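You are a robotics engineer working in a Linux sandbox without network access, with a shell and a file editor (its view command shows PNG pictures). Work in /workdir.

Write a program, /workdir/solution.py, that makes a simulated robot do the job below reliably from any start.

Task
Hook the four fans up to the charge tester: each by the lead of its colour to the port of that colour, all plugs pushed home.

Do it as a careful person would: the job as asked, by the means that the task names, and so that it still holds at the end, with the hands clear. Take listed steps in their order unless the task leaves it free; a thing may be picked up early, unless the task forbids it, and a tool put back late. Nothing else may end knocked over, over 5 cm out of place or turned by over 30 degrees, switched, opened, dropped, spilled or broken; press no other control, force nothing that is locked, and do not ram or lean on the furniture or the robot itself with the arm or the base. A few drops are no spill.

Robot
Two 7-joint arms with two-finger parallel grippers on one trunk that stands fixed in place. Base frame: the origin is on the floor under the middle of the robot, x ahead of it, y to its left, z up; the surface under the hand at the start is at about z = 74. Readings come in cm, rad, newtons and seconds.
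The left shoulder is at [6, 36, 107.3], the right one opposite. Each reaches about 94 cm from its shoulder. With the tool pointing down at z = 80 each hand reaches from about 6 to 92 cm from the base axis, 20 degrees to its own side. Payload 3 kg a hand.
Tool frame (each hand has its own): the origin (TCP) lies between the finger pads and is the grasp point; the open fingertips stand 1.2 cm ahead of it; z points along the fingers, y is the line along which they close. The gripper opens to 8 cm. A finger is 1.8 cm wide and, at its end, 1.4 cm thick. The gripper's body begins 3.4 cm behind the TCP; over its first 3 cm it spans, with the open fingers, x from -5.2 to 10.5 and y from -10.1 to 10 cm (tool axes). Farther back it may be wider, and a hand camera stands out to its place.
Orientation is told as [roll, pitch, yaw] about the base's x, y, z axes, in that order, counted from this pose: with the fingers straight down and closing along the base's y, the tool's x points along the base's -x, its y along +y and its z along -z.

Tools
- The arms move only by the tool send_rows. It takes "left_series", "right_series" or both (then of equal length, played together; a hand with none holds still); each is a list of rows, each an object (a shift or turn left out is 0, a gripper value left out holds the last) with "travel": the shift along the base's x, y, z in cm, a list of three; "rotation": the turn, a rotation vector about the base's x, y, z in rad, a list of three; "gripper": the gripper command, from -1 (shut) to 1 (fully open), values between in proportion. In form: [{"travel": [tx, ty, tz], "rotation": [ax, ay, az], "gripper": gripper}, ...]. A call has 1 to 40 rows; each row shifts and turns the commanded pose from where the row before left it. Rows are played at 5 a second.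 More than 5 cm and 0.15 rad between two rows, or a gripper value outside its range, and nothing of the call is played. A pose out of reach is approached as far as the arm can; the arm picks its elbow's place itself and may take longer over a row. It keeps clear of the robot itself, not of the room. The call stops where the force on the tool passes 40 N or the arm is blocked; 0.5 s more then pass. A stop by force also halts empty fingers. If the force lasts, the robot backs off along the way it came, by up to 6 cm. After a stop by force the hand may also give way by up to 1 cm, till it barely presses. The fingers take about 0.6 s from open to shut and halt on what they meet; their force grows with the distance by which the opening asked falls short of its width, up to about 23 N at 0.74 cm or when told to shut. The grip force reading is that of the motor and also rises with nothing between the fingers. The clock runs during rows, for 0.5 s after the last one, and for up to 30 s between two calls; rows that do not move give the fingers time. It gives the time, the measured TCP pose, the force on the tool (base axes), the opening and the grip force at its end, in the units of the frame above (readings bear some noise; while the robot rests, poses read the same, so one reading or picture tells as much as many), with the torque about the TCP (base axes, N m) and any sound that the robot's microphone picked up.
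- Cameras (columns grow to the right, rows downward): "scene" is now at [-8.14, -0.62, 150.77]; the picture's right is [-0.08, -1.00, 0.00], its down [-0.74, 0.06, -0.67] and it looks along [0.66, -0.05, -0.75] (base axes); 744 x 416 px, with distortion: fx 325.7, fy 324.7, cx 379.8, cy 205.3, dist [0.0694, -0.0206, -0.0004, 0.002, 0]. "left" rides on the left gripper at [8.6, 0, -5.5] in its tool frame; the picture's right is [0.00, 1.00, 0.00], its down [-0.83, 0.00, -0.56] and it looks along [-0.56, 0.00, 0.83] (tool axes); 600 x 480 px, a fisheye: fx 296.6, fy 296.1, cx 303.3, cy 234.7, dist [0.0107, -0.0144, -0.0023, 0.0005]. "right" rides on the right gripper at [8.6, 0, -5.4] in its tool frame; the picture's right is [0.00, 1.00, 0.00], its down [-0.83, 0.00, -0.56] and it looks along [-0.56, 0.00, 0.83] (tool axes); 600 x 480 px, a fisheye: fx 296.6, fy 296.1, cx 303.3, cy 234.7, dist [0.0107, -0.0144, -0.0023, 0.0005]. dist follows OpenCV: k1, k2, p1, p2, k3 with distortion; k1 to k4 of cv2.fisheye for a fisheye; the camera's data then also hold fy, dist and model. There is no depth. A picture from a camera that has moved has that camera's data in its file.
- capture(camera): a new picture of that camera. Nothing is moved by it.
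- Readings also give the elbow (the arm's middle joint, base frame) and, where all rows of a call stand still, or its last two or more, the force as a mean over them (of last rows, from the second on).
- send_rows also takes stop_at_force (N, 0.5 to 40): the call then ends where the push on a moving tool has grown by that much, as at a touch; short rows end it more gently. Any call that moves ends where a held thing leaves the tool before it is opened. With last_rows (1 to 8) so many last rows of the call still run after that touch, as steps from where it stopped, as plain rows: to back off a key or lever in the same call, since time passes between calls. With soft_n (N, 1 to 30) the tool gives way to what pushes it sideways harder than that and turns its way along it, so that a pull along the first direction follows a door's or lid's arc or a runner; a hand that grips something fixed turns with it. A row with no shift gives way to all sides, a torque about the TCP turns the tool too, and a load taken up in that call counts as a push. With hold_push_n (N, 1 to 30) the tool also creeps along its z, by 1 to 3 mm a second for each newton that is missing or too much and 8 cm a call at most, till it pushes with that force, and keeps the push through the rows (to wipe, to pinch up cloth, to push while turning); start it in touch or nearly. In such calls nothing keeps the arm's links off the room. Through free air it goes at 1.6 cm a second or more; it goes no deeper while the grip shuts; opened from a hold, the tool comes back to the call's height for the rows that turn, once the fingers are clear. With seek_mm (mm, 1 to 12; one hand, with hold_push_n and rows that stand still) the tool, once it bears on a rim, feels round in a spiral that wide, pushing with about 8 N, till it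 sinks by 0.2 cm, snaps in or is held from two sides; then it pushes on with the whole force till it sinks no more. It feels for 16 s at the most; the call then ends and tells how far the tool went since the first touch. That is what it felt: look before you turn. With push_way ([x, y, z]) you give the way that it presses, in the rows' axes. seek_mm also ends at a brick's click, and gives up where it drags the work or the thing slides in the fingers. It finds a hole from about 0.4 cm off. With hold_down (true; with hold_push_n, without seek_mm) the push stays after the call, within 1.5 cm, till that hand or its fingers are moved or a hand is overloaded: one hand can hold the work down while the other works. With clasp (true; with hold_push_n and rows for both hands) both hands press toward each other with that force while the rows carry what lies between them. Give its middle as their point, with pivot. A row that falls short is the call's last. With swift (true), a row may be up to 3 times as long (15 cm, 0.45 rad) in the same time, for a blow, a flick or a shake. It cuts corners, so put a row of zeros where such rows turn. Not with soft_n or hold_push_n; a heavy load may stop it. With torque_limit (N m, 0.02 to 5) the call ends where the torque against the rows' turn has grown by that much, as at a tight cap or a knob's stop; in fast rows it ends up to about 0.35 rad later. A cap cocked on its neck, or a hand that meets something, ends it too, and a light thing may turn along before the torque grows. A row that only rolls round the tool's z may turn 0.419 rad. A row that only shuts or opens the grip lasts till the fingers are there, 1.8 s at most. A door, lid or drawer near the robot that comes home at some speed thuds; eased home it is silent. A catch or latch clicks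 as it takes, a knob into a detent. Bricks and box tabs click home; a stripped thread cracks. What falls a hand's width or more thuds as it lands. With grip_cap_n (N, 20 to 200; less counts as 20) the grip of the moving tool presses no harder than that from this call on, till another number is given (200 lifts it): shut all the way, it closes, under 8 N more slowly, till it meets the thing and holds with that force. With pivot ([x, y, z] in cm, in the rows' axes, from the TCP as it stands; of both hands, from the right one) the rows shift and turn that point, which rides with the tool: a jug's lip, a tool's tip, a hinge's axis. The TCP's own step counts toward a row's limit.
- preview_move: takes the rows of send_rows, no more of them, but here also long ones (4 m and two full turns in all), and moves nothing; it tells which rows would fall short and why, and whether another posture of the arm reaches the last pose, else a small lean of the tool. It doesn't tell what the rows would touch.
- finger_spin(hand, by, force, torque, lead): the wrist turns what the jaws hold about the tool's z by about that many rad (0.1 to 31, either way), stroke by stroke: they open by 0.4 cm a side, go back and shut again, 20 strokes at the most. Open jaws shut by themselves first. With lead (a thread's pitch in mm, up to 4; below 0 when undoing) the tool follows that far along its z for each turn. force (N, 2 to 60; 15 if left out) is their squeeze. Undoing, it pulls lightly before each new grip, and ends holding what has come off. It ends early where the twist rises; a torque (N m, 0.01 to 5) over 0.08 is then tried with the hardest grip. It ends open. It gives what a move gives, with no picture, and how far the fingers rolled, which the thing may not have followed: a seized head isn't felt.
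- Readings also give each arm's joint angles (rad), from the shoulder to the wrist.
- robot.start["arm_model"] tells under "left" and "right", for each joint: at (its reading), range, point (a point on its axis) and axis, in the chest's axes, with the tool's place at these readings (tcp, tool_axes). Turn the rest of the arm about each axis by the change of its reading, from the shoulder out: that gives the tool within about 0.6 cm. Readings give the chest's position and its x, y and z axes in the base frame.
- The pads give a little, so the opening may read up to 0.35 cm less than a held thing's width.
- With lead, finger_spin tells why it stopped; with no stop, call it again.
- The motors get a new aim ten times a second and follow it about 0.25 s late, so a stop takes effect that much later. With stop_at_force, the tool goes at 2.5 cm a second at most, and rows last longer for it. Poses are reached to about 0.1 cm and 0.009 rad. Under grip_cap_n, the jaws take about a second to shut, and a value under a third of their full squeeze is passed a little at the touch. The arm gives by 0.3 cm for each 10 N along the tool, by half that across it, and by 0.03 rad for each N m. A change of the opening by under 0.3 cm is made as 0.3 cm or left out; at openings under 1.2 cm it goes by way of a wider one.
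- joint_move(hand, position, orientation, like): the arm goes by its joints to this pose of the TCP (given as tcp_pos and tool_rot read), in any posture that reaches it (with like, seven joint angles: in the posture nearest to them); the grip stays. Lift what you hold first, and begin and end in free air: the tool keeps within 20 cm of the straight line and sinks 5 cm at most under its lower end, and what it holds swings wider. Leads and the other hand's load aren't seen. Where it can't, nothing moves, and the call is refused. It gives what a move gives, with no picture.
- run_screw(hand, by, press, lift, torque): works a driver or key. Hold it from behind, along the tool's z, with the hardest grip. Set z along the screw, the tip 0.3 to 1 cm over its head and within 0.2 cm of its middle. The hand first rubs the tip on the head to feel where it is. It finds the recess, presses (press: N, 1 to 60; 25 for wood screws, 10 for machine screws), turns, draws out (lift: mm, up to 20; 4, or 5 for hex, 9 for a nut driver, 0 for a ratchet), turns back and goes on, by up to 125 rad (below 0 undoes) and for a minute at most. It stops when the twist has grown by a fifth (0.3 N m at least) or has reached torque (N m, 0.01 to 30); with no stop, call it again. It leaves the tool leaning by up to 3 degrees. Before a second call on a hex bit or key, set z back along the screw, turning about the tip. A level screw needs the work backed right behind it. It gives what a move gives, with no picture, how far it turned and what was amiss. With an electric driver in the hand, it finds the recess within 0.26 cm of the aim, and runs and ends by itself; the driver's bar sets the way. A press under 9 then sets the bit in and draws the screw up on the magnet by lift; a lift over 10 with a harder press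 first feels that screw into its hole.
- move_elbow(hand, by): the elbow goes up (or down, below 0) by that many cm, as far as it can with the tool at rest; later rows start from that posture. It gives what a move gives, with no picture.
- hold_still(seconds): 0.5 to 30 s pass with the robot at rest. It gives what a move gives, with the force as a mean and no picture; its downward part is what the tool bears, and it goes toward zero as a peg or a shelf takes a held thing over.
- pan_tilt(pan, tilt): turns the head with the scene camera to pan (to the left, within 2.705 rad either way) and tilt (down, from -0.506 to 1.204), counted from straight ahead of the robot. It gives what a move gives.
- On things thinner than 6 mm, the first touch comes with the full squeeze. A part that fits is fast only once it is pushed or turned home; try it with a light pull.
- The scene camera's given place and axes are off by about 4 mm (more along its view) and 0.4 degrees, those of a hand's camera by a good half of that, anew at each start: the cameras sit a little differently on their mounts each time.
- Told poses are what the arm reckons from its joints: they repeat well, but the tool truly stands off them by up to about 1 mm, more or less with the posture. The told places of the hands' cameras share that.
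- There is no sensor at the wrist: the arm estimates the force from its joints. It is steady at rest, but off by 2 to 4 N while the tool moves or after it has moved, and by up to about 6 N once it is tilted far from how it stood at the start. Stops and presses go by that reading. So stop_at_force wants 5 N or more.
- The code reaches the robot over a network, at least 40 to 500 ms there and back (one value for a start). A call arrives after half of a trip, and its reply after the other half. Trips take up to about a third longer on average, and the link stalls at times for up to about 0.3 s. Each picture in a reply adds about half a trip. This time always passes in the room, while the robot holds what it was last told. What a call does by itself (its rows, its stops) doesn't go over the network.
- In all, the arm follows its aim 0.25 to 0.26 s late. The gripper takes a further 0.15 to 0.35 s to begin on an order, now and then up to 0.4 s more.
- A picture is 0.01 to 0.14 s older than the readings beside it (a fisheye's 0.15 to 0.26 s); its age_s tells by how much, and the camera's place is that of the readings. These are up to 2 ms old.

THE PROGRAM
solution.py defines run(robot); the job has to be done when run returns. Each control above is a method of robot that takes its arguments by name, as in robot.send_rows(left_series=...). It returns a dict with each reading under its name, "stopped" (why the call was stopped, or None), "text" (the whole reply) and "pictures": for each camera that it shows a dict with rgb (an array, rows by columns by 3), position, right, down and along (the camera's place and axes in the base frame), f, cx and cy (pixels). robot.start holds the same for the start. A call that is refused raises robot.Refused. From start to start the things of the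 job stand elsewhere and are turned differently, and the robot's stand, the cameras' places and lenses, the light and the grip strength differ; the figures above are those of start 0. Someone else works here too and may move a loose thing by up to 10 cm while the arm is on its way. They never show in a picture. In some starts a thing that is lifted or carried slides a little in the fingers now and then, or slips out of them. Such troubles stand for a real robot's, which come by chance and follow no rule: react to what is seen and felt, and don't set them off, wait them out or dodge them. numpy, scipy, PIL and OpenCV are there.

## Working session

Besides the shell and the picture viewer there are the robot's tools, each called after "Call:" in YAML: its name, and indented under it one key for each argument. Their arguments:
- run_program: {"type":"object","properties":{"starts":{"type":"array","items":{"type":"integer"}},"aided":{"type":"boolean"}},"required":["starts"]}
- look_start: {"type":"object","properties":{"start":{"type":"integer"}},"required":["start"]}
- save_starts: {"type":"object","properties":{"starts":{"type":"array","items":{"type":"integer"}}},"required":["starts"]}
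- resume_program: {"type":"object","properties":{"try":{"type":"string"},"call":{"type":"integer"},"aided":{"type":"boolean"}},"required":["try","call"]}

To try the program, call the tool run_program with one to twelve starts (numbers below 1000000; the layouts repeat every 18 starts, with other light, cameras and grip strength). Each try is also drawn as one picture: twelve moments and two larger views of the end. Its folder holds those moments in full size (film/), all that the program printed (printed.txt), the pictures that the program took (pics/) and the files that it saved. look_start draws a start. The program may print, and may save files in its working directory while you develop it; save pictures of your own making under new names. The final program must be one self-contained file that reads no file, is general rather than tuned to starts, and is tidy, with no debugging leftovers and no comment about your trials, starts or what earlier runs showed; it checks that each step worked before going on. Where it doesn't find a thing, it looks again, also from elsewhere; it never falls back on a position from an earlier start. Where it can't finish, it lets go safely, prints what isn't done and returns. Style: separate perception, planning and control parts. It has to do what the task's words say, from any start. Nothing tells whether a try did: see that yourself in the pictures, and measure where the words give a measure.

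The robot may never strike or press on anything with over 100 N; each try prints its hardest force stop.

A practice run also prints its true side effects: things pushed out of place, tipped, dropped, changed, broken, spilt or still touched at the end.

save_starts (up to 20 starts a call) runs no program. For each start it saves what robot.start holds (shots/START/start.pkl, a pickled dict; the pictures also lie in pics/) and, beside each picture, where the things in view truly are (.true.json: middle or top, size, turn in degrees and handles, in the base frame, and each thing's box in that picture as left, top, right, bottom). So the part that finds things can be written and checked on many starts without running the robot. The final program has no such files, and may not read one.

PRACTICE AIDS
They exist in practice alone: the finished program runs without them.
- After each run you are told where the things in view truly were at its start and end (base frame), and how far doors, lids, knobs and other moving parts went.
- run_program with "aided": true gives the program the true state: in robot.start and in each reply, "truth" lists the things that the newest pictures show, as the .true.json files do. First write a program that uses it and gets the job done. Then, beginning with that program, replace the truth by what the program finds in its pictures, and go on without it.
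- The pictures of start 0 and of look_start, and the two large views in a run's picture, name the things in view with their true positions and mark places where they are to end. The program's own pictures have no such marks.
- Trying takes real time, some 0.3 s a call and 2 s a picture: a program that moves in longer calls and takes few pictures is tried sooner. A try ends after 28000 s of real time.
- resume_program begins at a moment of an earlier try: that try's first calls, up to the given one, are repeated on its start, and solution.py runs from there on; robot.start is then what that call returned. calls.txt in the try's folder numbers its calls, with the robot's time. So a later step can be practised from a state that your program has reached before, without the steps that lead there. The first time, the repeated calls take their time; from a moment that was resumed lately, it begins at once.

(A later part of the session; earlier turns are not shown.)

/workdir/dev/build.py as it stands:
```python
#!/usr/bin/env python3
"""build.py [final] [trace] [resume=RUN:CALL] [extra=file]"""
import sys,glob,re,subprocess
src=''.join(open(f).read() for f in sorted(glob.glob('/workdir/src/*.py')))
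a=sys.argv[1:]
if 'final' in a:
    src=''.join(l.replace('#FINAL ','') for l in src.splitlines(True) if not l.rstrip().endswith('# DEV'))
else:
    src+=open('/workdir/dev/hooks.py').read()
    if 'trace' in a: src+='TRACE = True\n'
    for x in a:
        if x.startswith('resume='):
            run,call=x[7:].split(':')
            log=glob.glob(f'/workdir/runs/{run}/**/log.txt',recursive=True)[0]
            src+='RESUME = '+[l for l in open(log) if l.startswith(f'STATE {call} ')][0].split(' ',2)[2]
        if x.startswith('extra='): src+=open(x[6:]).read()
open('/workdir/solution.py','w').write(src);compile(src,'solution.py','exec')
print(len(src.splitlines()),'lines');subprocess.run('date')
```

```bash
cd /workdir/dev; python3 build.py final; wc -l /workdir/solution.py; sed -n 1,420p /workdir/solution.py
```

```text
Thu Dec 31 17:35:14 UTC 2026
1635 lines
1635 /workdir/solution.py
"""Hook four fans up to a charge tester, each by the lead of its colour.

Lengths are in cm, angles in rad, places in the robot's base frame. The parts
are: geometry, perception, planning, control, and the job that ties them up.
"""
import collections
import contextlib
import functools
import itertools
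import math
from dataclasses import dataclass, field, replace

import cv2
import numpy as np
from scipy import ndimage
from scipy.optimize import least_squares
from scipy.spatial import cKDTree
from scipy.spatial.transform import Rotation

# =============================================================================
# Geometry: sizes of the things and of the hand
# =============================================================================

TABLE_Z = 74.0
UP = np.array([0.0, 0.0, 1.0])
HANDS = ("left", "right")

# Colours as multiples of the table top's red, green and blue.
COLOURS = {"pink": (2.90, 2.04, 2.28), "yellow": (2.93, 2.65, 1.33),
           "green": (1.77, 2.59, 2.10), "blue": (1.62, 2.24, 2.77)}

# Wide plugs go into the tester, narrow ones into the fans.
KINDS = ("wide", "narrow")
PLUG_WIDTH = {"wide": 1.7, "narrow": 1.3}
PLUG_TIP = {"wide": 1.0, "narrow": 0.8}
PLUG_LENGTH = 2.6
PLUG_HEIGHT = 1.0
PLUG_BOOT = 1.0
ROLLED_SPAN = (0.8, 2.0)    # what the fingers may read across a plug that doesn't lie flat
LEAD_LENGTH = 51.0

SOCKET_SIZE = {"wide": (1.3, 0.58), "narrow": (0.95, 0.38)}
SOCKET_HEIGHT = 3.6
PORT_PITCH = 5.2
TESTER_TOP = 5.9
FAN_TOP = 5.0
FAN_WIDTH = 3.6

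TOOL_DOWN = np.diag([-1.0, 1.0, -1.0])
CAMERA_PLACE = np.array([8.6, 0.0, -5.5])
CAMERA_DIP = 0.974
FINGERTIP = 1.25
HAND_BODY = 3.4


def unit(v):
    v = np.asarray(v, float)
    return v / np.maximum(np.linalg.norm(v, axis=-1, keepdims=True), 1e-12)


def wrap(angle):
    return (angle + math.pi) % (2 * math.pi) - math.pi


def direction(heading):
    return np.array([math.cos(heading), math.sin(heading), 0.0])


def bearing(v):
    return math.atan2(v[1], v[0])


def at_height(point, height):
    """The point above or below the given one at that height over the table."""
    return np.array([point[0], point[1], TABLE_Z + height])


def turned(yaw=0.0, pitch=0.0, roll=0.0):
    return Rotation.from_euler("xyz", [roll, pitch, yaw]).as_matrix()


def tool_axes(yaw=0.0, pitch=0.0, roll=0.0):
    return turned(yaw, pitch, roll) @ TOOL_DOWN


@dataclass
class Pose:
    """A frame: its origin and, as columns, its axes."""
    pos: np.ndarray
    axes: np.ndarray

    def outer(self, points):
        return np.asarray(points, float) @ self.axes.T + self.pos

    def inner(self, points):
        return (np.asarray(points, float) - self.pos) @ self.axes

    def __matmul__(self, other):
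        return Pose(self.outer(other.pos), self.axes @ other.axes)

    def inverse(self):
        return Pose(-self.pos @ self.axes, self.axes.T)

    def shifted(self, by):
        return Pose(self.pos + by, self.axes)

    def nudged(self, step):
        """Shifted by step[:3] and turned by step[3:], both in its own axes."""
        return self @ Pose(np.asarray(step[:3], float), Rotation.from_rotvec(step[3:]).as_matrix())

    def turn_to(self, other):
        return Rotation.from_matrix(other.axes @ self.axes.T).as_rotvec()

    @property
    def heading(self):
        return bearing(self.axes[:, 0])


@dataclass
class Box:
    frame: Pose
    low: tuple
    high: tuple

    def corners(self, margin=0.0):
        spans = [(a - margin, b + margin) for a, b in zip(self.low, self.high)]
        return self.frame.outer(list(itertools.product(*spans)))

    def distance(self, points):
        """Signed distance of the points from the box."""
        p = self.frame.inner(points)
        over = np.maximum(np.array(self.low) - p, p - np.array(self.high))
        return np.linalg.norm(np.maximum(over, 0), axis=-1) + np.minimum(over.max(axis=-1), 0)


# =============================================================================
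# Perception
# =============================================================================

COLOUR_BLEED = 0.4   # pixels by which a coloured thing looks larger than it is


class View:
    """A picture with its camera model and the lead colours that it shows."""

    def __init__(self, picture, mount=None):
        u, _, vt = np.linalg.svd(np.array([picture[k] for k in ("right", "down", "along")], float).T)
        self.pose = Pose(np.array(picture["position"], float), u @ vt)
        if mount is not None:
            self.pose = self.pose.nudged(mount)
        self.focal = np.array([picture["f"], picture.get("fy", picture["f"])], float)
        self.centre = np.array([picture["cx"], picture["cy"]], float)
        self.dist = np.array(picture.get("dist", np.zeros(5)), float)
        self.fisheye = picture.get("model") == "fisheye"
        self.rgb = np.asarray(picture["rgb"], np.float32)
        balanced = self.rgb / self._table_colour()
        self.grey = balanced.mean(axis=2)
        self.chroma = cv2.GaussianBlur(balanced - self.grey[..., None], (0, 0), 0.6)
        self.saturation = np.linalg.norm(self.chroma, axis=2) / (cv2.GaussianBlur(self.grey, (0, 0), 0.6) + 0.1)
        self.clear = np.ones(self.grey.shape, bool)
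        self._known = {}

    def _table_colour(self):
        """The median colour of the grey pixels that look down."""
        rows, cols = np.mgrid[0:self.rgb.shape[0]:6, 0:self.rgb.shape[1]:6]
        pixels = cv2.blur(self.rgb, (5, 5))[rows, cols]
        level = pixels.mean(axis=-1)
        grey = (np.ptp(pixels, axis=-1) < 0.27 * level) & (level > 25) & (level < 170)
        hits = self.on_level(np.stack([cols, rows], axis=-1), TABLE_Z)
        on_table = grey & (np.abs(hits[..., 0] - 62) < 24) & (np.abs(hits[..., 1]) < 50) & (rows < 300)
        for chosen in (on_table, grey):
            if chosen.sum() > 100:
                return np.median(pixels[chosen], axis=0)
        return np.full(3, 80.0, np.float32)

    def _shades(self, colour):
        if colour not in self._known:
            model = np.array(COLOURS[colour], np.float32)
            hue = model - model.mean()
            strength = float(np.linalg.norm(hue))
            along = self.chroma @ (hue / strength)
            alike = np.clip((along / (np.linalg.norm(self.chroma, axis=2) + 1e-6) - 0.78) / 0.1, 0, 1)
            purity = alike * self.saturation * (model.mean() / strength) * np.clip((along - 0.04) / 0.04, 0, 1)
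            tint = np.clip((purity - 0.2) / 0.2, 0, 1) * along / strength
            nearby = cv2.getStructuringElement(cv2.MORPH_ELLIPSE, (7, 7))
            blend = np.sqrt(np.maximum(tint * purity, 0))
            cover = np.clip((blend / np.maximum(cv2.dilate(blend, nearby), 0.45) - 0.2) / 0.55, 0, 1)
            self._known[colour] = tint.astype(np.float32), cover.astype(np.float32)
        return self._known[colour]

    def tint(self, colour):
        """For each pixel how much of the colour it shows: about 1 on a well lit plug."""
        return self._shades(colour)[0]

    def cover(self, colour):
        """For each pixel the share that things of the colour cover, in light or shade."""
        return self._shades(colour)[1]

    def unhidden(self, boxes):
        """The pixels that show neither the camera's own hand nor one of the boxes."""
        mask = self.clear.astype(np.uint8)
        for box in boxes:
            corners = box.corners(0.2)
            if self.pose.inner(corners)[:, 2].min() > 0:
                cv2.fillConvexPoly(mask, cv2.convexHull(np.round(self.project(corners)).astype(np.int32)), 0)
        return mask

    def mask_hand(self, tool, opening):
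        """Leave out what lies outside the lens's circle or shows the hand."""
        rows, cols = np.indices(self.grey.shape)
        self.clear = np.hypot(cols - self.centre[0], rows - self.centre[1]) < 1.03 * self.focal[0]
        rim = self.project(tool.outer([(2.9, y, -HAND_BODY) for y in np.linspace(-14, 14, 29)]))
        self.clear &= rows < np.interp(cols[0], *rim.T)
        fingers = [Box(tool, (-0.9, min(s * y, s * (y + thick)), back), (0.9, max(s * y, s * (y + thick)), front))
                   for s in (1, -1) for y, thick, back, front in (
                       (opening / 2 - 0.05, 1.5, -1.0, FINGERTIP), (opening / 2 + 0.5, 2.5, -HAND_BODY, -0.8))]
        self.clear = self.unhidden(fingers) > 0

    def project(self, points):
        p = self.pose.inner(points)
        k = self.dist
        if self.fisheye:
            r = np.maximum(np.hypot(p[..., 0], p[..., 1]), 1e-9)
            t = np.arctan2(r, p[..., 2])
            xy = p[..., :2] * (t * self._fisheye_gain(t) / r)[..., None]
        else:
            x, y = np.moveaxis(p[..., :2] / np.maximum(p[..., 2:], 1e-3), -1, 0)
            r2 = np.minimum(x * x + y * y, 3.0)
            gain = 1 + r2 * (k[0] + r2 * (k[1] + r2 * k[4]))
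            xy = np.stack([x * gain + 2 * k[2] * x * y + k[3] * (r2 + 2 * x * x),
                           y * gain + 2 * k[3] * x * y + k[2] * (r2 + 2 * y * y)], axis=-1)
        return xy * self.focal + self.centre

    def _fisheye_gain(self, t):
        k, t2 = self.dist, t * t
        return 1 + t2 * (k[0] + t2 * (k[1] + t2 * (k[2] + t2 * k[3])))

    def rays(self, pixels):
        xy = (np.asarray(pixels, float) - self.centre) / self.focal
        if self.fisheye:
            radius = np.maximum(np.linalg.norm(xy, axis=-1), 1e-9)
            t = radius
            for _ in range(8):
                t = radius / self._fisheye_gain(t)
            d = np.concatenate([xy * (np.sin(t) / radius)[..., None], np.cos(t)[..., None]], axis=-1)
        else:
            xy = cv2.undistortPoints(xy.reshape(-1, 1, 2), np.eye(3), self.dist).reshape(xy.shape)
            d = unit(np.concatenate([xy, np.ones_like(xy[..., :1])], axis=-1))
        return d @ self.pose.axes.T

    def on_level(self, pixels, z):
        d = self.rays(pixels)
        return self.pose.pos + d * ((z - self.pose.pos[2]) / np.minimum(d[..., 2:], -1e-3))

    def sample(self, image, points):
        """The image's values where a 2-D array of points shows; 0 outside the picture."""
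        q = np.clip(self.project(points), -9999, 9999).astype(np.float32)
        return cv2.remap(np.asarray(image, np.float32), q[..., 0], q[..., 1], cv2.INTER_LINEAR)


def sheet(frame, first, second, step, axes=(0, 1)):
    """A grid of points in the plane of two of the frame's axes."""
    a = np.arange(first[0], first[1] + step / 2, step)
    b = np.arange(second[0], second[1] + step / 2, step)
    return frame.pos + a[:, None, None] * frame.axes[:, axes[0]] + b[None, :, None] * frame.axes[:, axes[1]]


def patch_mean(image, step, first, second):
    """At each cell the mean over the rectangle that spans these offsets from it."""
    size = [max(1, 2 * round(((b - a) / step - 1) / 2) + 1) for a, b in (first, second)]
    shift = [(a + b) / (2 * step) for a, b in (first, second)]
    mean = cv2.blur(np.asarray(image, np.float32), size[::-1], borderType=cv2.BORDER_CONSTANT)
    return cv2.warpAffine(mean, np.float32([[1, 0, -shift[1]], [0, 1, -shift[0]]]), mean.shape[::-1])


def peak(score):
    return np.unravel_index(np.argmax(score), score.shape)


# Outline of the open hand's dark finger pad as its camera sees it (tool frame).
PAD_OUTLINE = np.array([
    (0.53, -5.17, 1.19), (0.55, -4.12, 1.21), (0.42, -3.98, 1.03), (0.32, -3.98, 0.86),
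    (0.17, -3.74, 0.62), (-0.05, -3.70, 0.28), (-0.28, -3.92, -0.08), (-0.42, -3.84, -0.29),
    (-0.63, -3.93, -0.62), (-0.64, -4.71, -0.64), (-0.14, -5.53, 0.14)])


def fit_mount(view, tool):
    """How the hand camera sits off its told pose, from where it shows the open pads."""
    shade = cv2.GaussianBlur(np.sqrt(view.grey), (0, 0), 0.8)
    middles, seen = [], []
    for side in (1, -1):
        outline = tool.outer(PAD_OUTLINE * [1, side, 1])
        corners = view.project(outline)
        points, normals = [], []
        for a, b in zip(corners, np.roll(corners, -1, axis=0)):
            normal = side * unit([b[1] - a[1], a[0] - b[0]])
            count = max(1, int(np.linalg.norm(b - a) / 2))
            points += [a + (b - a) * (i + 0.5) / count for i in range(count)]
            normals += [normal] * count
        shift = np.zeros(2)
        for span, step in ((24, 1.0), (1.2, 0.1)):
            offsets = np.arange(-span, span + step / 2, step)
            shifts = shift + np.array(list(itertools.product(offsets, offsets)))
            edge = shifts[:, None] + np.array(points)
            outside, inside = (ndimage.map_coordinates(shade, np.moveaxis((edge + s * np.array(normals))[..., ::-1], -1, 0), order=1)
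                               for s in (1.2, -1.2))
            contrast = np.tanh((outside - inside) / 0.3).mean(axis=1)
            shift = shifts[np.argmax(contrast)]
        if contrast.max() < 0.3:
            return None
        middles.append(outline.mean(axis=0))
        seen.append(view.project(middles[-1]) + shift)
    sights = view.rays(seen) @ view.pose.axes
    spread = np.array([0.15, 0.15, 0.3, 0.004, 0.004, 0.004])

    def misfit(step):
        off = unit(view.pose.nudged(step * spread).inner(middles)) - sights
        return np.concatenate([off.ravel() / 0.001, step])
    return least_squares(misfit, np.zeros(6)).x * spread


@dataclass
class Bench:
    """The fixed things. Each frame's x points into the sockets."""
    frame: Pose                 # on the table, under the middle of the tester's front
    sockets: dict               # (colour, kind) -> frame in the socket's mouth
    table: Box = None

    def fixtures(self):
        boxes = [Box(self.frame, (0, y, 0), (14, y + 5.4, 6.2)) for y in (-10.8, -5.4, 0, 5.4)]
        for (_, kind), socket in self.sockets.items():
            if kind == "narrow":
                foot = Pose(at_height(socket.pos, 0), socket.axes)
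                boxes += [Box(foot, (0, -1.8, 0), (12, 1.8, 4.9)),      # handle
                          Box(foot, (1.0, -2.7, 0), (12, 2.7, 3.0)),    # cradle
                          Box(foot, (4.0, -2.7, 0), (6.0, 2.7, 5.1)),   # strap
                          Box(foot, (11, -4.9, 0), (21, 4.9, 5.7))]     # head
        return boxes


def overlay(views, image_of, points):
    """Mean, over the views that cover each point, of their images there."""
    total = sum(v.sample(image_of(v) * v.clear, points) for v in views)
    count = sum(v.sample(v.clear, points) for v in views)
    return total / np.maximum(count, 1)


def find_tester(views):
    """Rough frame of the tester and its ports' colours from right to left, or None."""
    step, best = 0.4, (0.3, None)
    slots = (np.arange(4) - 1.5) * PORT_PITCH
    for heading in np.radians(np.arange(-32, 33, 2)):
        frame = Pose(at_height((70, 0), TESTER_TOP), turned(heading))
        points = sheet(frame, (-35, 45), (-60, 60), step)
        white = overlay(views, lambda v: (v.grey > 1.9) & (v.saturation < 0.1), points)
        plate = patch_mean(white, step, (5, 12), (-10, 10))
        label = {}
        for colour in COLOURS:
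            shown = overlay(views, lambda v: np.minimum(v.tint(colour) / 0.3, 1) * (v.grey > 1.3), points)
            for i, y in enumerate(slots):
                label[colour, i] = patch_mean(shown, step, (0.8, 4.0), (y - 2.2, y + 2.2))
        for order in itertools.permutations(COLOURS):
            labels = np.array([label[colour, i] for i, colour in enumerate(order)])
            score = plate * (labels.mean(axis=0) + labels.min(axis=0)) / 2
            if score.max() > best[0]:
                best = (score.max(), (Pose(at_height(points[peak(score)], 0), frame.axes), order))
    return best[1]


def find_fan(views, tester, colour):
    """Rough frame of the socket in that fan's handle, or None."""
    step, best = 0.25, (0.45, None)
    half = FAN_WIDTH / 2
    for turn in np.radians(np.arange(-15, 16, 3)):
        frame = Pose(at_height(tester.pos, FAN_TOP), turned(tester.heading + turn))
        points = sheet(frame, (-20, 40), (-50, 50), step)
        shown = overlay(views, lambda v: np.minimum(v.tint(colour) / 0.3, 1) * (v.grey > 1.2), points)
        grip = patch_mean(shown, step, (0, 4), (-half, half))
        neck = patch_mean(shown, step, (6, 11), (-half, half))
        head = patch_mean(shown, step, (13, 20), (-4, 4))
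        around = (patch_mean(shown, step, (0, 10), (half, half + 1)) + patch_mean(shown, step, (0, 10), (-half - 1, -half))
                  + patch_mean(shown, step, (-1.5, 0), (-half, half)) + patch_mean(shown, step, (4.2, 5.7), (-half, half)))
        score = np.sqrt(np.maximum(grip * neck, 0)) * np.minimum(head / 0.2, 1) - around / 6
        if score.max() > best[0]:
            best = (score.max(), Pose(at_height(points[peak(score)], SOCKET_HEIGHT), frame.axes))
    return best[1]


def find_bench(views):
    """Rough places of all eight sockets from far views, or None."""
    tester = find_tester(views)
    if tester is None:
        return None
    frame, order = tester
    sockets = {}
    for i, colour in enumerate(order):
        sockets[colour, "wide"] = Pose(frame.outer([0, (i - 1.5) * PORT_PITCH, SOCKET_HEIGHT]), frame.axes)
        sockets[colour, "narrow"] = find_fan(views, frame, colour)
    return Bench(frame, sockets) if all(s is not None for s in sockets.values()) else None


def spot_socket(view, socket, kind, search):
    """Where the view shows the socket's dark mouth in the plane of its face, or None."""
    colour, step = kind[0], 0.02
    w, h = np.array(SOCKET_SIZE[kind[1]]) / 2 + 0.05
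    points = sheet(socket, (-search - w - 0.4, search + w + 0.4), (-search - h - 0.4, search + h + 0.4), step, (1, 2))
    tint = view.sample(view.tint(colour), points)
    sides = np.array([patch_mean(tint, step, *span) for span in (
        ((-w - 0.35, -w), (-h, h)), ((w, w + 0.35), (-h, h)), ((-w, w), (-h - 0.35, -h)), ((-w, w), (h, h + 0.35)))])
    score = (sides.min(axis=0) - patch_mean(tint, step, (-w, w), (-h, h))) / (sides.max(axis=0) + 0.03)
    rough = peak(score)
    if score[rough] < 0.3:
        return None
    local = socket.inner(points) - socket.inner(points[rough])
    close = (np.abs(local[..., 1]) < w + 0.25) & (np.abs(local[..., 2]) < h + 0.25)
    grey = view.sample(view.grey, points)[close]
    dark, light = np.percentile(grey, (10, 75))
    weight = np.clip(((light - grey) / max(light - dark, 1e-3) - 0.3) / 0.4, 0, 1)
    return weight @ points[close] / weight.sum() if weight.any() else None
```

```bash
sed -n 420,860p /workdir/solution.py
```

```text
def fan_heading(view, socket, colour):
    """The way from the fan's socket to the middle of its round head, or None."""
    step = 0.05
    points = sheet(Pose(socket.outer([16.0, 0, 0]), socket.axes), (-8, 8), (0.6, 2.0), step, (1, 2))
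    across = view.sample(view.tint(colour), points).mean(axis=1)
    shown = np.flatnonzero(across > 0.4 * np.percentile(across, 65))
    if len(shown) == 0 or not 8.0 < (shown[-1] - shown[0]) * step < 11.0:
        return None
    return bearing((points[shown[0], 0] + points[shown[-1], 0]) / 2 - socket.pos)


def locate_socket(views, rough, key):
    """The socket's frame from the near views that show its mouth, or None."""
    sights = []
    for view in views:
        x, y, _ = rough.inner(view.pose.pos)
        spot = spot_socket(view, rough, key, 1.2) if abs(y) < -1.15 * x else None
        if spot is not None:
            sights.append((abs(y), view, unit(spot - view.pose.pos)))
    if len(sights) < 2:
        return None

    def misfit(p):
        off = [np.cross(p - view.pose.pos, ray) / 0.08 for _, view, ray in sights]
        return np.concatenate(off + [(p - rough.pos) / [1.0, 1.0, 0.15]])
    fit = least_squares(misfit, rough.pos, loss="soft_l1")
    socket = Pose(fit.x, rough.axes)
    if np.abs(fit.fun).max() > 5:
        return None
    if key[1] == "narrow":
        heading = fan_heading(min(sights, key=lambda s: s[0])[1], socket, key[0])
        if heading is not None:
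            socket.axes = turned(heading)
    return socket


def align_ports(bench):
    """Set the tester's frame and its ports' axes by the row of the ports."""
    keys = [key for key in bench.sockets if key[1] == "wide"]
    row = bench.frame.inner([bench.sockets[key].pos for key in keys])
    slope = np.polyfit(row[:, 1], row[:, 0], 1)[0]
    bench.frame = Pose(at_height(bench.frame.outer(row.mean(axis=0)), 0), turned(bench.frame.heading - math.atan(slope)))
    for key in keys:
        bench.sockets[key].axes = bench.frame.axes


def find_table(views, frame):
    """The stretch of the grey table top that lies before the fixtures."""
    step = 0.4
    points = sheet(frame, (-60, -2), (-80, 80), step)
    grey = overlay(views, lambda v: (cv2.blur(v.saturation, (5, 5)) < 0.065) & (np.abs(v.grey - 1) < 0.45), points)
    depth, across = frame.inner(points[:, 0])[:, 0], frame.inner(points[0])[:, 1]

    def edge(places, share):
        """The first place, going outward, where the top has ended."""
        ended = np.flatnonzero(ndimage.maximum_filter1d(share, 5) < 0.45)
        return places[max(ended[0] - 2, 0)] if len(ended) else places[-1]
    ahead = depth < -15
    front = edge(depth[ahead][::-1], grey[ahead][:, np.abs(across) < 45].mean(axis=1)[::-1])
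    share = grey[depth > front + 2].mean(axis=0)
    left, right = across > 25, across < -25
    return Box(frame, (front, edge(across[right][::-1], share[right][::-1]), -50), (50, edge(across[left], share[left]), 50))


@dataclass
class Plug:
    """A plug's frame lies in the middle of its coloured body, with x toward the metal tip."""
    colour: str
    kind: str
    pose: Pose
    misfit: float = 0.0
    aslant: bool = False    # the fingers have felt that it is rolled part of the way over

    @property
    def key(self):
        return self.colour, self.kind

    @property
    def mate(self):
        """The key of the plug at the lead's other end."""
        return self.colour, KINDS[1 - KINDS.index(self.kind)]

    @property
    def on_edge(self):
        return abs(self.pose.axes[2, 2]) < 0.7

    @property
    def flat(self):
        return not (self.on_edge or self.aslant)

    @property
    def in_socket(self):
        return self.pose.pos[2] > TABLE_Z + SOCKET_HEIGHT - 1

    @property
    def width(self):
        return PLUG_HEIGHT if self.on_edge else PLUG_WIDTH[self.kind]

    @property
    def length(self):
        return PLUG_BOOT + PLUG_LENGTH + PLUG_TIP[self.kind]

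    def box(self):
        half = np.array([PLUG_LENGTH, PLUG_WIDTH[self.kind], PLUG_HEIGHT]) / 2
        return Box(self.pose, tuple(-half - [PLUG_BOOT, 0, 0]), tuple(half + [PLUG_TIP[self.kind], 0, 0]))

    def keep_out(self):
        """The room that a hand coming from above must leave to a seated plug and its raised cord."""
        return [Box(self.pose, (-2.5, -0.9, -SOCKET_HEIGHT), (1.5, 0.9, PLUG_HEIGHT / 2)),
                Box(self.pose, (-6.5, -0.6, -SOCKET_HEIGHT), (-2.5, 0.6, 0))]


@dataclass
class Scene:
    """The loose plugs, the seated ones, and by colour the places on the table where leads show."""
    plugs: list = field(default_factory=list)
    seated: list = field(default_factory=list)
    cords: dict = field(default_factory=dict)
    _others: dict = field(default_factory=dict)

    def room(self, points, colour):
        """How far each point lies from the nearest lead of another colour."""
        if colour not in self._others:
            others = np.vstack([[[1e3, 1e3, 0]]] + [c for name, c in self.cords.items() if name != colour])
            self._others[colour] = cKDTree(others[:, :2])
        return self._others[colour].query(np.asarray(points)[..., :2])[0]

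    def follow(self, plug):
        """Frames along the plug's cord, 1.1 cm apart and headed toward the plug, as far as it shows."""
        points = self.cords[plug.colour]
        frames = [Pose(plug.pose.outer([-PLUG_LENGTH / 2 - PLUG_BOOT, 0, 0]), turned(plug.pose.heading))]
        while len(frames) < 13:
            x, y, _ = frames[-1].inner(points).T
            onward = (x < -0.6) & (x > -2.8) & (np.abs(y) < 0.3 - 0.35 * x)
            if onward.sum() < 5:
                break
            axes = turned(frames[-1].heading + math.atan(y[onward].mean() / x[onward].mean()))
            frames.append(Pose(frames[-1].pos - 1.1 * axes[:, 0], axes))
        return frames[1:]

    def updated(self, near, seen, plug):
        """This scene with a plug seen in it, and the leads round that, as a nearer view shows them."""
        def within(points):
            return np.linalg.norm(points - plug.pose.pos, axis=-1) < 8.0
        cords = {colour: np.vstack([old[~within(old)], near.cords[colour][within(near.cords[colour])]])
                 for colour, old in self.cords.items()}
        others = [replace(other, kind=seen.kind) if other.key == plug.key else other
                  for other in self.plugs if other.key != seen.key]
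        return Scene([plug] + others, self.seated, cords)

    def find(self, key):
        return next((plug for plug in self.plugs if plug.key == key), None)


def seat(socket, gap=0.0):
    """The frame of a plug that is home in the socket, or short of that by the gap."""
    return Pose(socket.outer([-PLUG_LENGTH / 2 - 0.05 - gap, 0, 0]), socket.axes)


def plug_solids(kind):
    """Corner points of the plug's rounded body, its boot and the first bit of its cord."""
    radius = 0.16
    core = np.array([PLUG_LENGTH, PLUG_WIDTH[kind], PLUG_HEIGHT]) / 2 - radius
    corner = core + radius * unit([(1, 0, 0), (0, 1, 0), (0, 0, 1), (1, 1, 0), (1, 0, 1), (0, 1, 1), (1, 1, 1)])
    body = np.vstack([corner * signs for signs in itertools.product((1, -1), repeat=3)])

    def rings(*levels):
        return np.array([(x, r * math.cos(a), r * math.sin(a)) for x, r in levels for a in np.arange(10) * math.pi / 5])
    return body, rings((-1.3, 0.41), (-2.3, 0.28)), rings((-2.2, 0.2), (-2.9, 0.2))


def metal_tip(kind):
    w, h = np.array(SOCKET_SIZE[kind]) / 2
    return np.array(list(itertools.product((PLUG_LENGTH / 2, PLUG_LENGTH / 2 + PLUG_TIP[kind]), (-w, w), (-h, h))))


def outline_distance(view, pose, solids, pixels):
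    """Signed distance of the pixels from the solids' outline in the view."""
    distances = []
    for solid in solids:
        hull = cv2.convexHull(view.project(pose.outer(solid)).astype(np.float32))[:, 0].astype(float)
        normals = unit((np.roll(hull, -1, axis=0) - hull)[:, ::-1] * [1, -1])
        distances.append((pixels @ normals.T - (hull * normals).sum(axis=1)).max(axis=1))
    return np.min(distances, axis=0)


def fit_plug(view, usable, guess, spread):
    """Fit the plug's outline to the view.

    spread tells how far off the guess may be, as shifts and turns in the
    plug's own axes. The misfit is the wrongly covered share of the outline's area.
    """
    solids, spread = plug_solids(guess.kind), np.asarray(spread, float)
    scale = view.focal[0] / np.linalg.norm(guess.pose.pos - view.pose.pos)
    middle = view.project(guess.pose.pos)
    foreign = np.max([view.cover(c) for c in COLOURS if c != guess.colour], axis=0)
    rows, cols = np.nonzero(usable * (cv2.dilate(foreign, None) < 0.5))
    near = np.hypot(cols - middle[0], rows - middle[1]) < 3.2 * scale
    rows, cols = rows[near], cols[near]
    pixels = np.stack([cols, rows], axis=1).astype(float)

    def drawn(step, chosen, soft):
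        distance = outline_distance(view, guess.pose.nudged(step[:6] * spread), solids, pixels[chosen])
        return np.clip(0.5 - (distance - COLOUR_BLEED - 0.2 * step[6]) / soft, 0, 1)

    step = np.zeros(7)
    for blur in (0.22 * scale, 0.08 * scale, 0.5):
        soft = 2.5 * math.hypot(blur, 0.7)
        pose = guess.pose.nudged(step[:6] * spread)
        judged = np.linalg.norm(pixels - view.project(pose.outer([-3.3, 0, 0])), axis=1) > np.linalg.norm(
            np.subtract(*view.project(pose.outer([(-3.3, 0, 0), (-2.2, 0, 0)]))))
        if pose.inner(view.pose.pos)[0] > PLUG_LENGTH:
            judged &= outline_distance(view, pose, [metal_tip(guess.kind)], pixels) > 1
        stride = max(1, int(blur))
        chosen = judged & (np.abs(outline_distance(view, pose, solids, pixels)) < 1.5 * soft + 1)
        chosen &= (rows % stride == 0) & (cols % stride == 0)
        if chosen.sum() < 12:
            return Plug(guess.colour, guess.kind, guess.pose, 9.0)
        seen = cv2.GaussianBlur(view.cover(guess.colour), (0, 0), blur)[rows, cols]

        def misfit(s):
            return np.concatenate([(drawn(s - 1, chosen, soft) - seen[chosen]) * stride, s - 1])
        step = least_squares(misfit, step + 1, diff_step=0.01, max_nfev=12, xtol=1e-3, ftol=1e-3).x - 1
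    judged &= outline_distance(view, pose, solids, pixels) < 0.4 * scale
    model = drawn(step, judged, soft)
    wrong = np.square(model - seen[judged]).sum() + np.square(step).sum()
    return Plug(guess.colour, guess.kind, guess.pose.nudged(step[:6] * spread), wrong / max(model.sum(), 1))


def lying(place, heading, kind, on_edge=False):
    """The frame of a plug that rests on the table."""
    height = (PLUG_WIDTH[kind] if on_edge else PLUG_HEIGHT) / 2
    return Pose(at_height(place, height), turned(heading, 0, math.pi / 2 * on_edge))


def thick_ends(cover, points, step):
    """Places and headings in a top view where a lead ends in something like a plug."""
    def block(xs, ys):
        return np.array(list(itertools.product(xs, ys))) / step
    parts = ((block(np.linspace(-1.1, 1.1, 7), (-0.5, -0.25, 0, 0.25, 0.5)), 1.0),
             (block(np.linspace(-1.1, 1.1, 5), (-1.5, -1.2, 1.2, 1.5)), -0.6),
             (block((1.8, 2.2, 2.6), (-0.6, -0.3, 0, 0.3, 0.6)), -0.7),
             (block((-1.9, -2.3), (-0.8, 0.8)), -0.4),
             (block((-1.7, -2.1, -2.5, -2.9), (0,)), 0.25))
    disc = cv2.getStructuringElement(cv2.MORPH_ELLIPSE, (round(1.4 / step) | 1,) * 2).astype(np.float32)
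    thick = cv2.filter2D(cover, -1, disc / disc.sum())
    first = bearing(points[1, 0] - points[0, 0])
    shifts = block(np.linspace(-0.9, 0.9, 9), np.linspace(-0.9, 0.9, 9))
    angles = np.radians(np.arange(0, 360, 8))
    spins = np.array([turned(a)[:2, :2].T for a in angles])
    ends = []
    for _ in range(6):
        cell = peak(thick)
        if thick[cell] < 0.62:
            break
        cv2.circle(thick, (int(cell[1]), int(cell[0])), round(2.2 / step), 0, -1)
        score = sum(weight * ndimage.map_coordinates(
            cover, np.moveaxis(np.array(cell) + shifts[:, None, None] + part @ spins, -1, 0), order=1).mean(axis=-1)
            for part, weight in parts)
        i, j = peak(score)
        if score[i, j] > 0.65:
            place = points[cell] + turned(first) @ [*(shifts[i] * step), 0]
            ends.append((score[i, j], place, first + angles[j]))
    return [end[1:] for end in sorted(ends, key=lambda end: -end[0])]


def read_plug(view, usable, colour, place, heading, close):
    """The fits of each kind of plug, lying flat or, in a close view, on edge; best first."""
    fits = []
    for kind, on_edge in itertools.product(KINDS, (False, True) if close else (False,)):
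        spread = (1, 0.05, 1, 0.03, 0.3, 0.04) if on_edge else (1, 1, 0.05, 0.03, 0.04, 0.3)
        plug = fit_plug(view, usable, Plug(colour, kind, lying(place, heading, kind, on_edge)), spread)
        plug.misfit += 0.004 * on_edge
        fits.append(plug)
    return sorted(fits, key=lambda plug: plug.misfit)


def read_scene(views, points, boxes, wanted, close=False):
    """Map the leads over the grid of points and find the wanted plugs, given as keys."""
    step = np.linalg.norm(points[1, 0] - points[0, 0])
    usable = [view.unhidden(boxes) for view in views]
    ranges = np.array([np.where(view.sample(mask, points) > 0.5, np.linalg.norm(points - view.pose.pos, axis=-1), 1e3)
                       for view, mask in zip(views, usable)])
    nearest = np.argmin(ranges, axis=0)
    scene = Scene()
    for colour in COLOURS:
        cover = np.choose(nearest, [v.sample(v.cover(colour) * mask, points) for v, mask in zip(views, usable)])
        _, labels, stats, _ = cv2.connectedComponentsWithStats((cover > 0.5).astype(np.uint8))
        scene.cords[colour] = points[(labels > 0) & (stats[labels, cv2.CC_STAT_AREA] * step ** 2 > 0.4)]
        kinds = [kind for kind in KINDS if (colour, kind) in wanted]
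        readings = []
        for place, heading in thick_ends(cover, points, step)[:3] if kinds else []:
            i = nearest[peak(-np.linalg.norm(points - place, axis=-1))]
            fits = read_plug(views[i], usable[i], colour, place, heading, close)
            if fits[0].misfit < 0.2 and all(np.linalg.norm(fits[0].pose.pos - r[0].pose.pos) > 1.0 for r in readings):
                readings.append([plug for plug in fits if plug.kind in kinds])
        count = min(len(readings), len(kinds))
        choices = [plugs for some in itertools.combinations(readings, count) for plugs in itertools.product(*some)
                   if len({plug.kind for plug in plugs}) == count]
        scene.plugs += min(choices, key=lambda plugs: sum(plug.misfit for plug in plugs))
    return scene


def find_again(view, boxes, near, seen, wanted):
    """The plug in a near view: where it was seen, even half hidden, or else wherever it shows; or None."""
    def doubt(plug):
        moved, mistaken = np.linalg.norm(plug.pose.pos - seen.pose.pos) > 2.5, plug.kind != seen.kind
        return plug.misfit + 0.12 * moved + 0.02 * mistaken + (moved and mistaken)
    fits = near.plugs + read_plug(view, view.unhidden(boxes), seen.colour, seen.pose.pos, seen.pose.heading, True)
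    return min((plug for plug in fits if plug.key in wanted and doubt(plug) < 0.25), key=doubt, default=None)


def read_hold(view, tool, plug, hold):
    """The held plug's frame in the tool's, given where it should be; None if it isn't there."""
    guess = Plug(plug.colour, plug.kind, tool @ hold)
    fit = fit_plug(view, np.ones_like(view.clear), guess, (0.3, 0.03, 0.15, 0.01, 0.08, 0.01))
    return squared(tool.inverse() @ fit.pose) if fit.misfit < 0.25 else None


def squared(hold):
    """A plug's frame in the tool's, as the pads set it: midway between them and flat to them."""
    x = unit(hold.axes[:, 0] * [1, 0, 1])
    y = np.array([0.0, np.sign(hold.axes[1, 1]), 0.0])
    return Pose(hold.pos * [1, 0, 1], np.array([x, y, np.cross(x, y)]).T)


def seat_gap(views, bench, key):
    """How far the plug stands out of its seat, seen from above; inf if it isn't in the socket."""
    home = seat(bench.sockets[key])
    view = min(views, key=lambda v: np.linalg.norm(v.pose.pos - home.pos))
    fit = fit_plug(view, view.unhidden(bench.fixtures()), Plug(*key, home), (0.5, 0.15, 0.02, 0.01, 0.02, 0.03))
    x, y, _ = home.inner(fit.pose.pos)
    return -x if fit.misfit < 0.4 and abs(y) < 0.6 and x > -1.2 else math.inf


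# =============================================================================
# Planning
# =============================================================================

SIDE = {"left": 1, "right": -1}
OTHER = {"left": "right", "right": "left"}
CARRY_HEIGHT = 9.0
GRASP_PLACE = -0.35     # where along a plug the fingers take it
HANG_HEIGHT = 52.0      # a lead held by a plug at this height hangs just clear of the table,
HANG_BEHIND = 7.3       # and this far behind that plug
LAY_MARGIN = 13.5       # from the table's front edge, for the hanging plug may come down well off its spot
# Heights of the held plug and its distances from the other one while the lead is laid down.
LAYING = ((48.0, 9.0), (44.0, 16.0), (36.0, 26.0), (25.0, 36.0))


@dataclass
class Stance:
    """A pose of a hand; its yaw is not wrapped, so it also tells how the wrist is wound."""
    pos: np.ndarray
    yaw: float = 0.0
    pitch: float = 0.0
    roll: float = 0.0

    @property
    def tool(self):
        return Pose(np.asarray(self.pos, float), tool_axes(self.yaw, self.pitch, self.roll))

    def shifted(self, by):
        return Stance(self.pos + np.asarray(by, float), self.yaw, self.pitch, self.roll)

    def at_height(self, height):
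        return Stance(at_height(self.pos, height), self.yaw, self.pitch, self.roll)

    def numbers(self):
        return np.array([*self.pos, self.yaw, self.pitch, self.roll])


def shoulder(hand):
    return np.array([6.0, 36.0 * SIDE[hand], 107.3])


def parked(hand):
    return Stance(np.array([54.0, 66.0 * SIDE[hand], TABLE_Z + 38.0]))


def looking_at(target, distance, yaw, dip):
    """The stance in which the hand's camera looks down at the target by the angle dip."""
    sight = direction(yaw) * math.cos(dip) - UP * math.sin(dip)
    pitch = dip - CAMERA_DIP
    return Stance(target - distance * sight - tool_axes(yaw, pitch) @ CAMERA_PLACE, yaw, pitch)


def holding(hold, pose, near_yaw):
    """The stance that puts a held plug at the pose, with the wrist wound nearest to that yaw."""
    tool = pose @ hold.inverse()
    roll, pitch, yaw = Rotation.from_matrix(tool.axes @ TOOL_DOWN).as_euler("xyz")
    return Stance(tool.pos, near_yaw + wrap(yaw - near_yaw), pitch, roll)


def facing(hold, socket, back=0.0, up=0.0, nose_up=0.0):
    """The stance that holds a plug in line with the socket, that far from its seat."""
    tip = np.array([PLUG_LENGTH / 2 + 0.5, 0, 0])
    pose = seat(socket).nudged([tip[0] - back, 0, up, 0, -nose_up, 0]).nudged([*-tip, 0, 0, 0])
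    return holding(hold, pose, socket.heading)


def showing(socket):
    """The stance before the socket in which a held plug shows against the bare table."""
    return Stance(socket.outer([-11.0, 0, 1.0]), socket.heading)


def strain(hand, *stances):
    """0 for stances that the arm takes with ease, 1 at its limits and inf beyond them."""
    worst = 0.0
    for stance in stances:
        z = stance.tool.axes[:, 2]
        flange = stance.pos - 20.7 * z - shoulder(hand)
        stretch = np.linalg.norm(flange - 8.8 * unit(flange - (flange @ z) * z))
        wound = SIDE[hand] * (stance.yaw - bearing(flange))
        worst = max(worst, (stretch - 66) / 5, (27 - stretch) / 5, (wound - 1.9) / 0.4, (-3.3 - wound) / 0.4)
    return worst if worst <= 1 else math.inf


@functools.lru_cache(maxsize=None)
def hand_points(opening):
    """Points on the hand's lower faces."""
    def face(xs, ys, z):
        spans = [np.linspace(a, b, math.ceil(abs(b - a) / 0.9) + 1) for a, b in (xs, ys)]
        return [(x, side * y, z) for x, y in itertools.product(*spans) for side in (1, -1)]
    inside = opening / 2
    return np.array(face((-0.9, 0.9), (inside, inside + 1.4), FINGERTIP)    # fingertips
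                    + face((-1.0, 1.0), (inside, inside + 2.0), -1.0)       # fingers
                    + face((-1.1, 1.1), (inside, inside + 2.7), -2.0)
                    + face((-1.9, 1.9), (0, 10.1), -HAND_BODY)              # body
                    + face((-5.4, -2.0), (0, 1.8), -4.4)                    # box at its back
                    + face((8.0, 10.5), (0, 1.8), -4.9))                    # camera


def clearance(stance, opening, boxes):
    """The hand's distance from the boxes. Heights are surer than places, so gaps above count for more."""
    points = stance.tool.outer(hand_points(opening)) + 0.25 * UP
    return min([box.distance(points).min() for box in boxes if box.distance(stance.pos) < 14], default=3.0)
```

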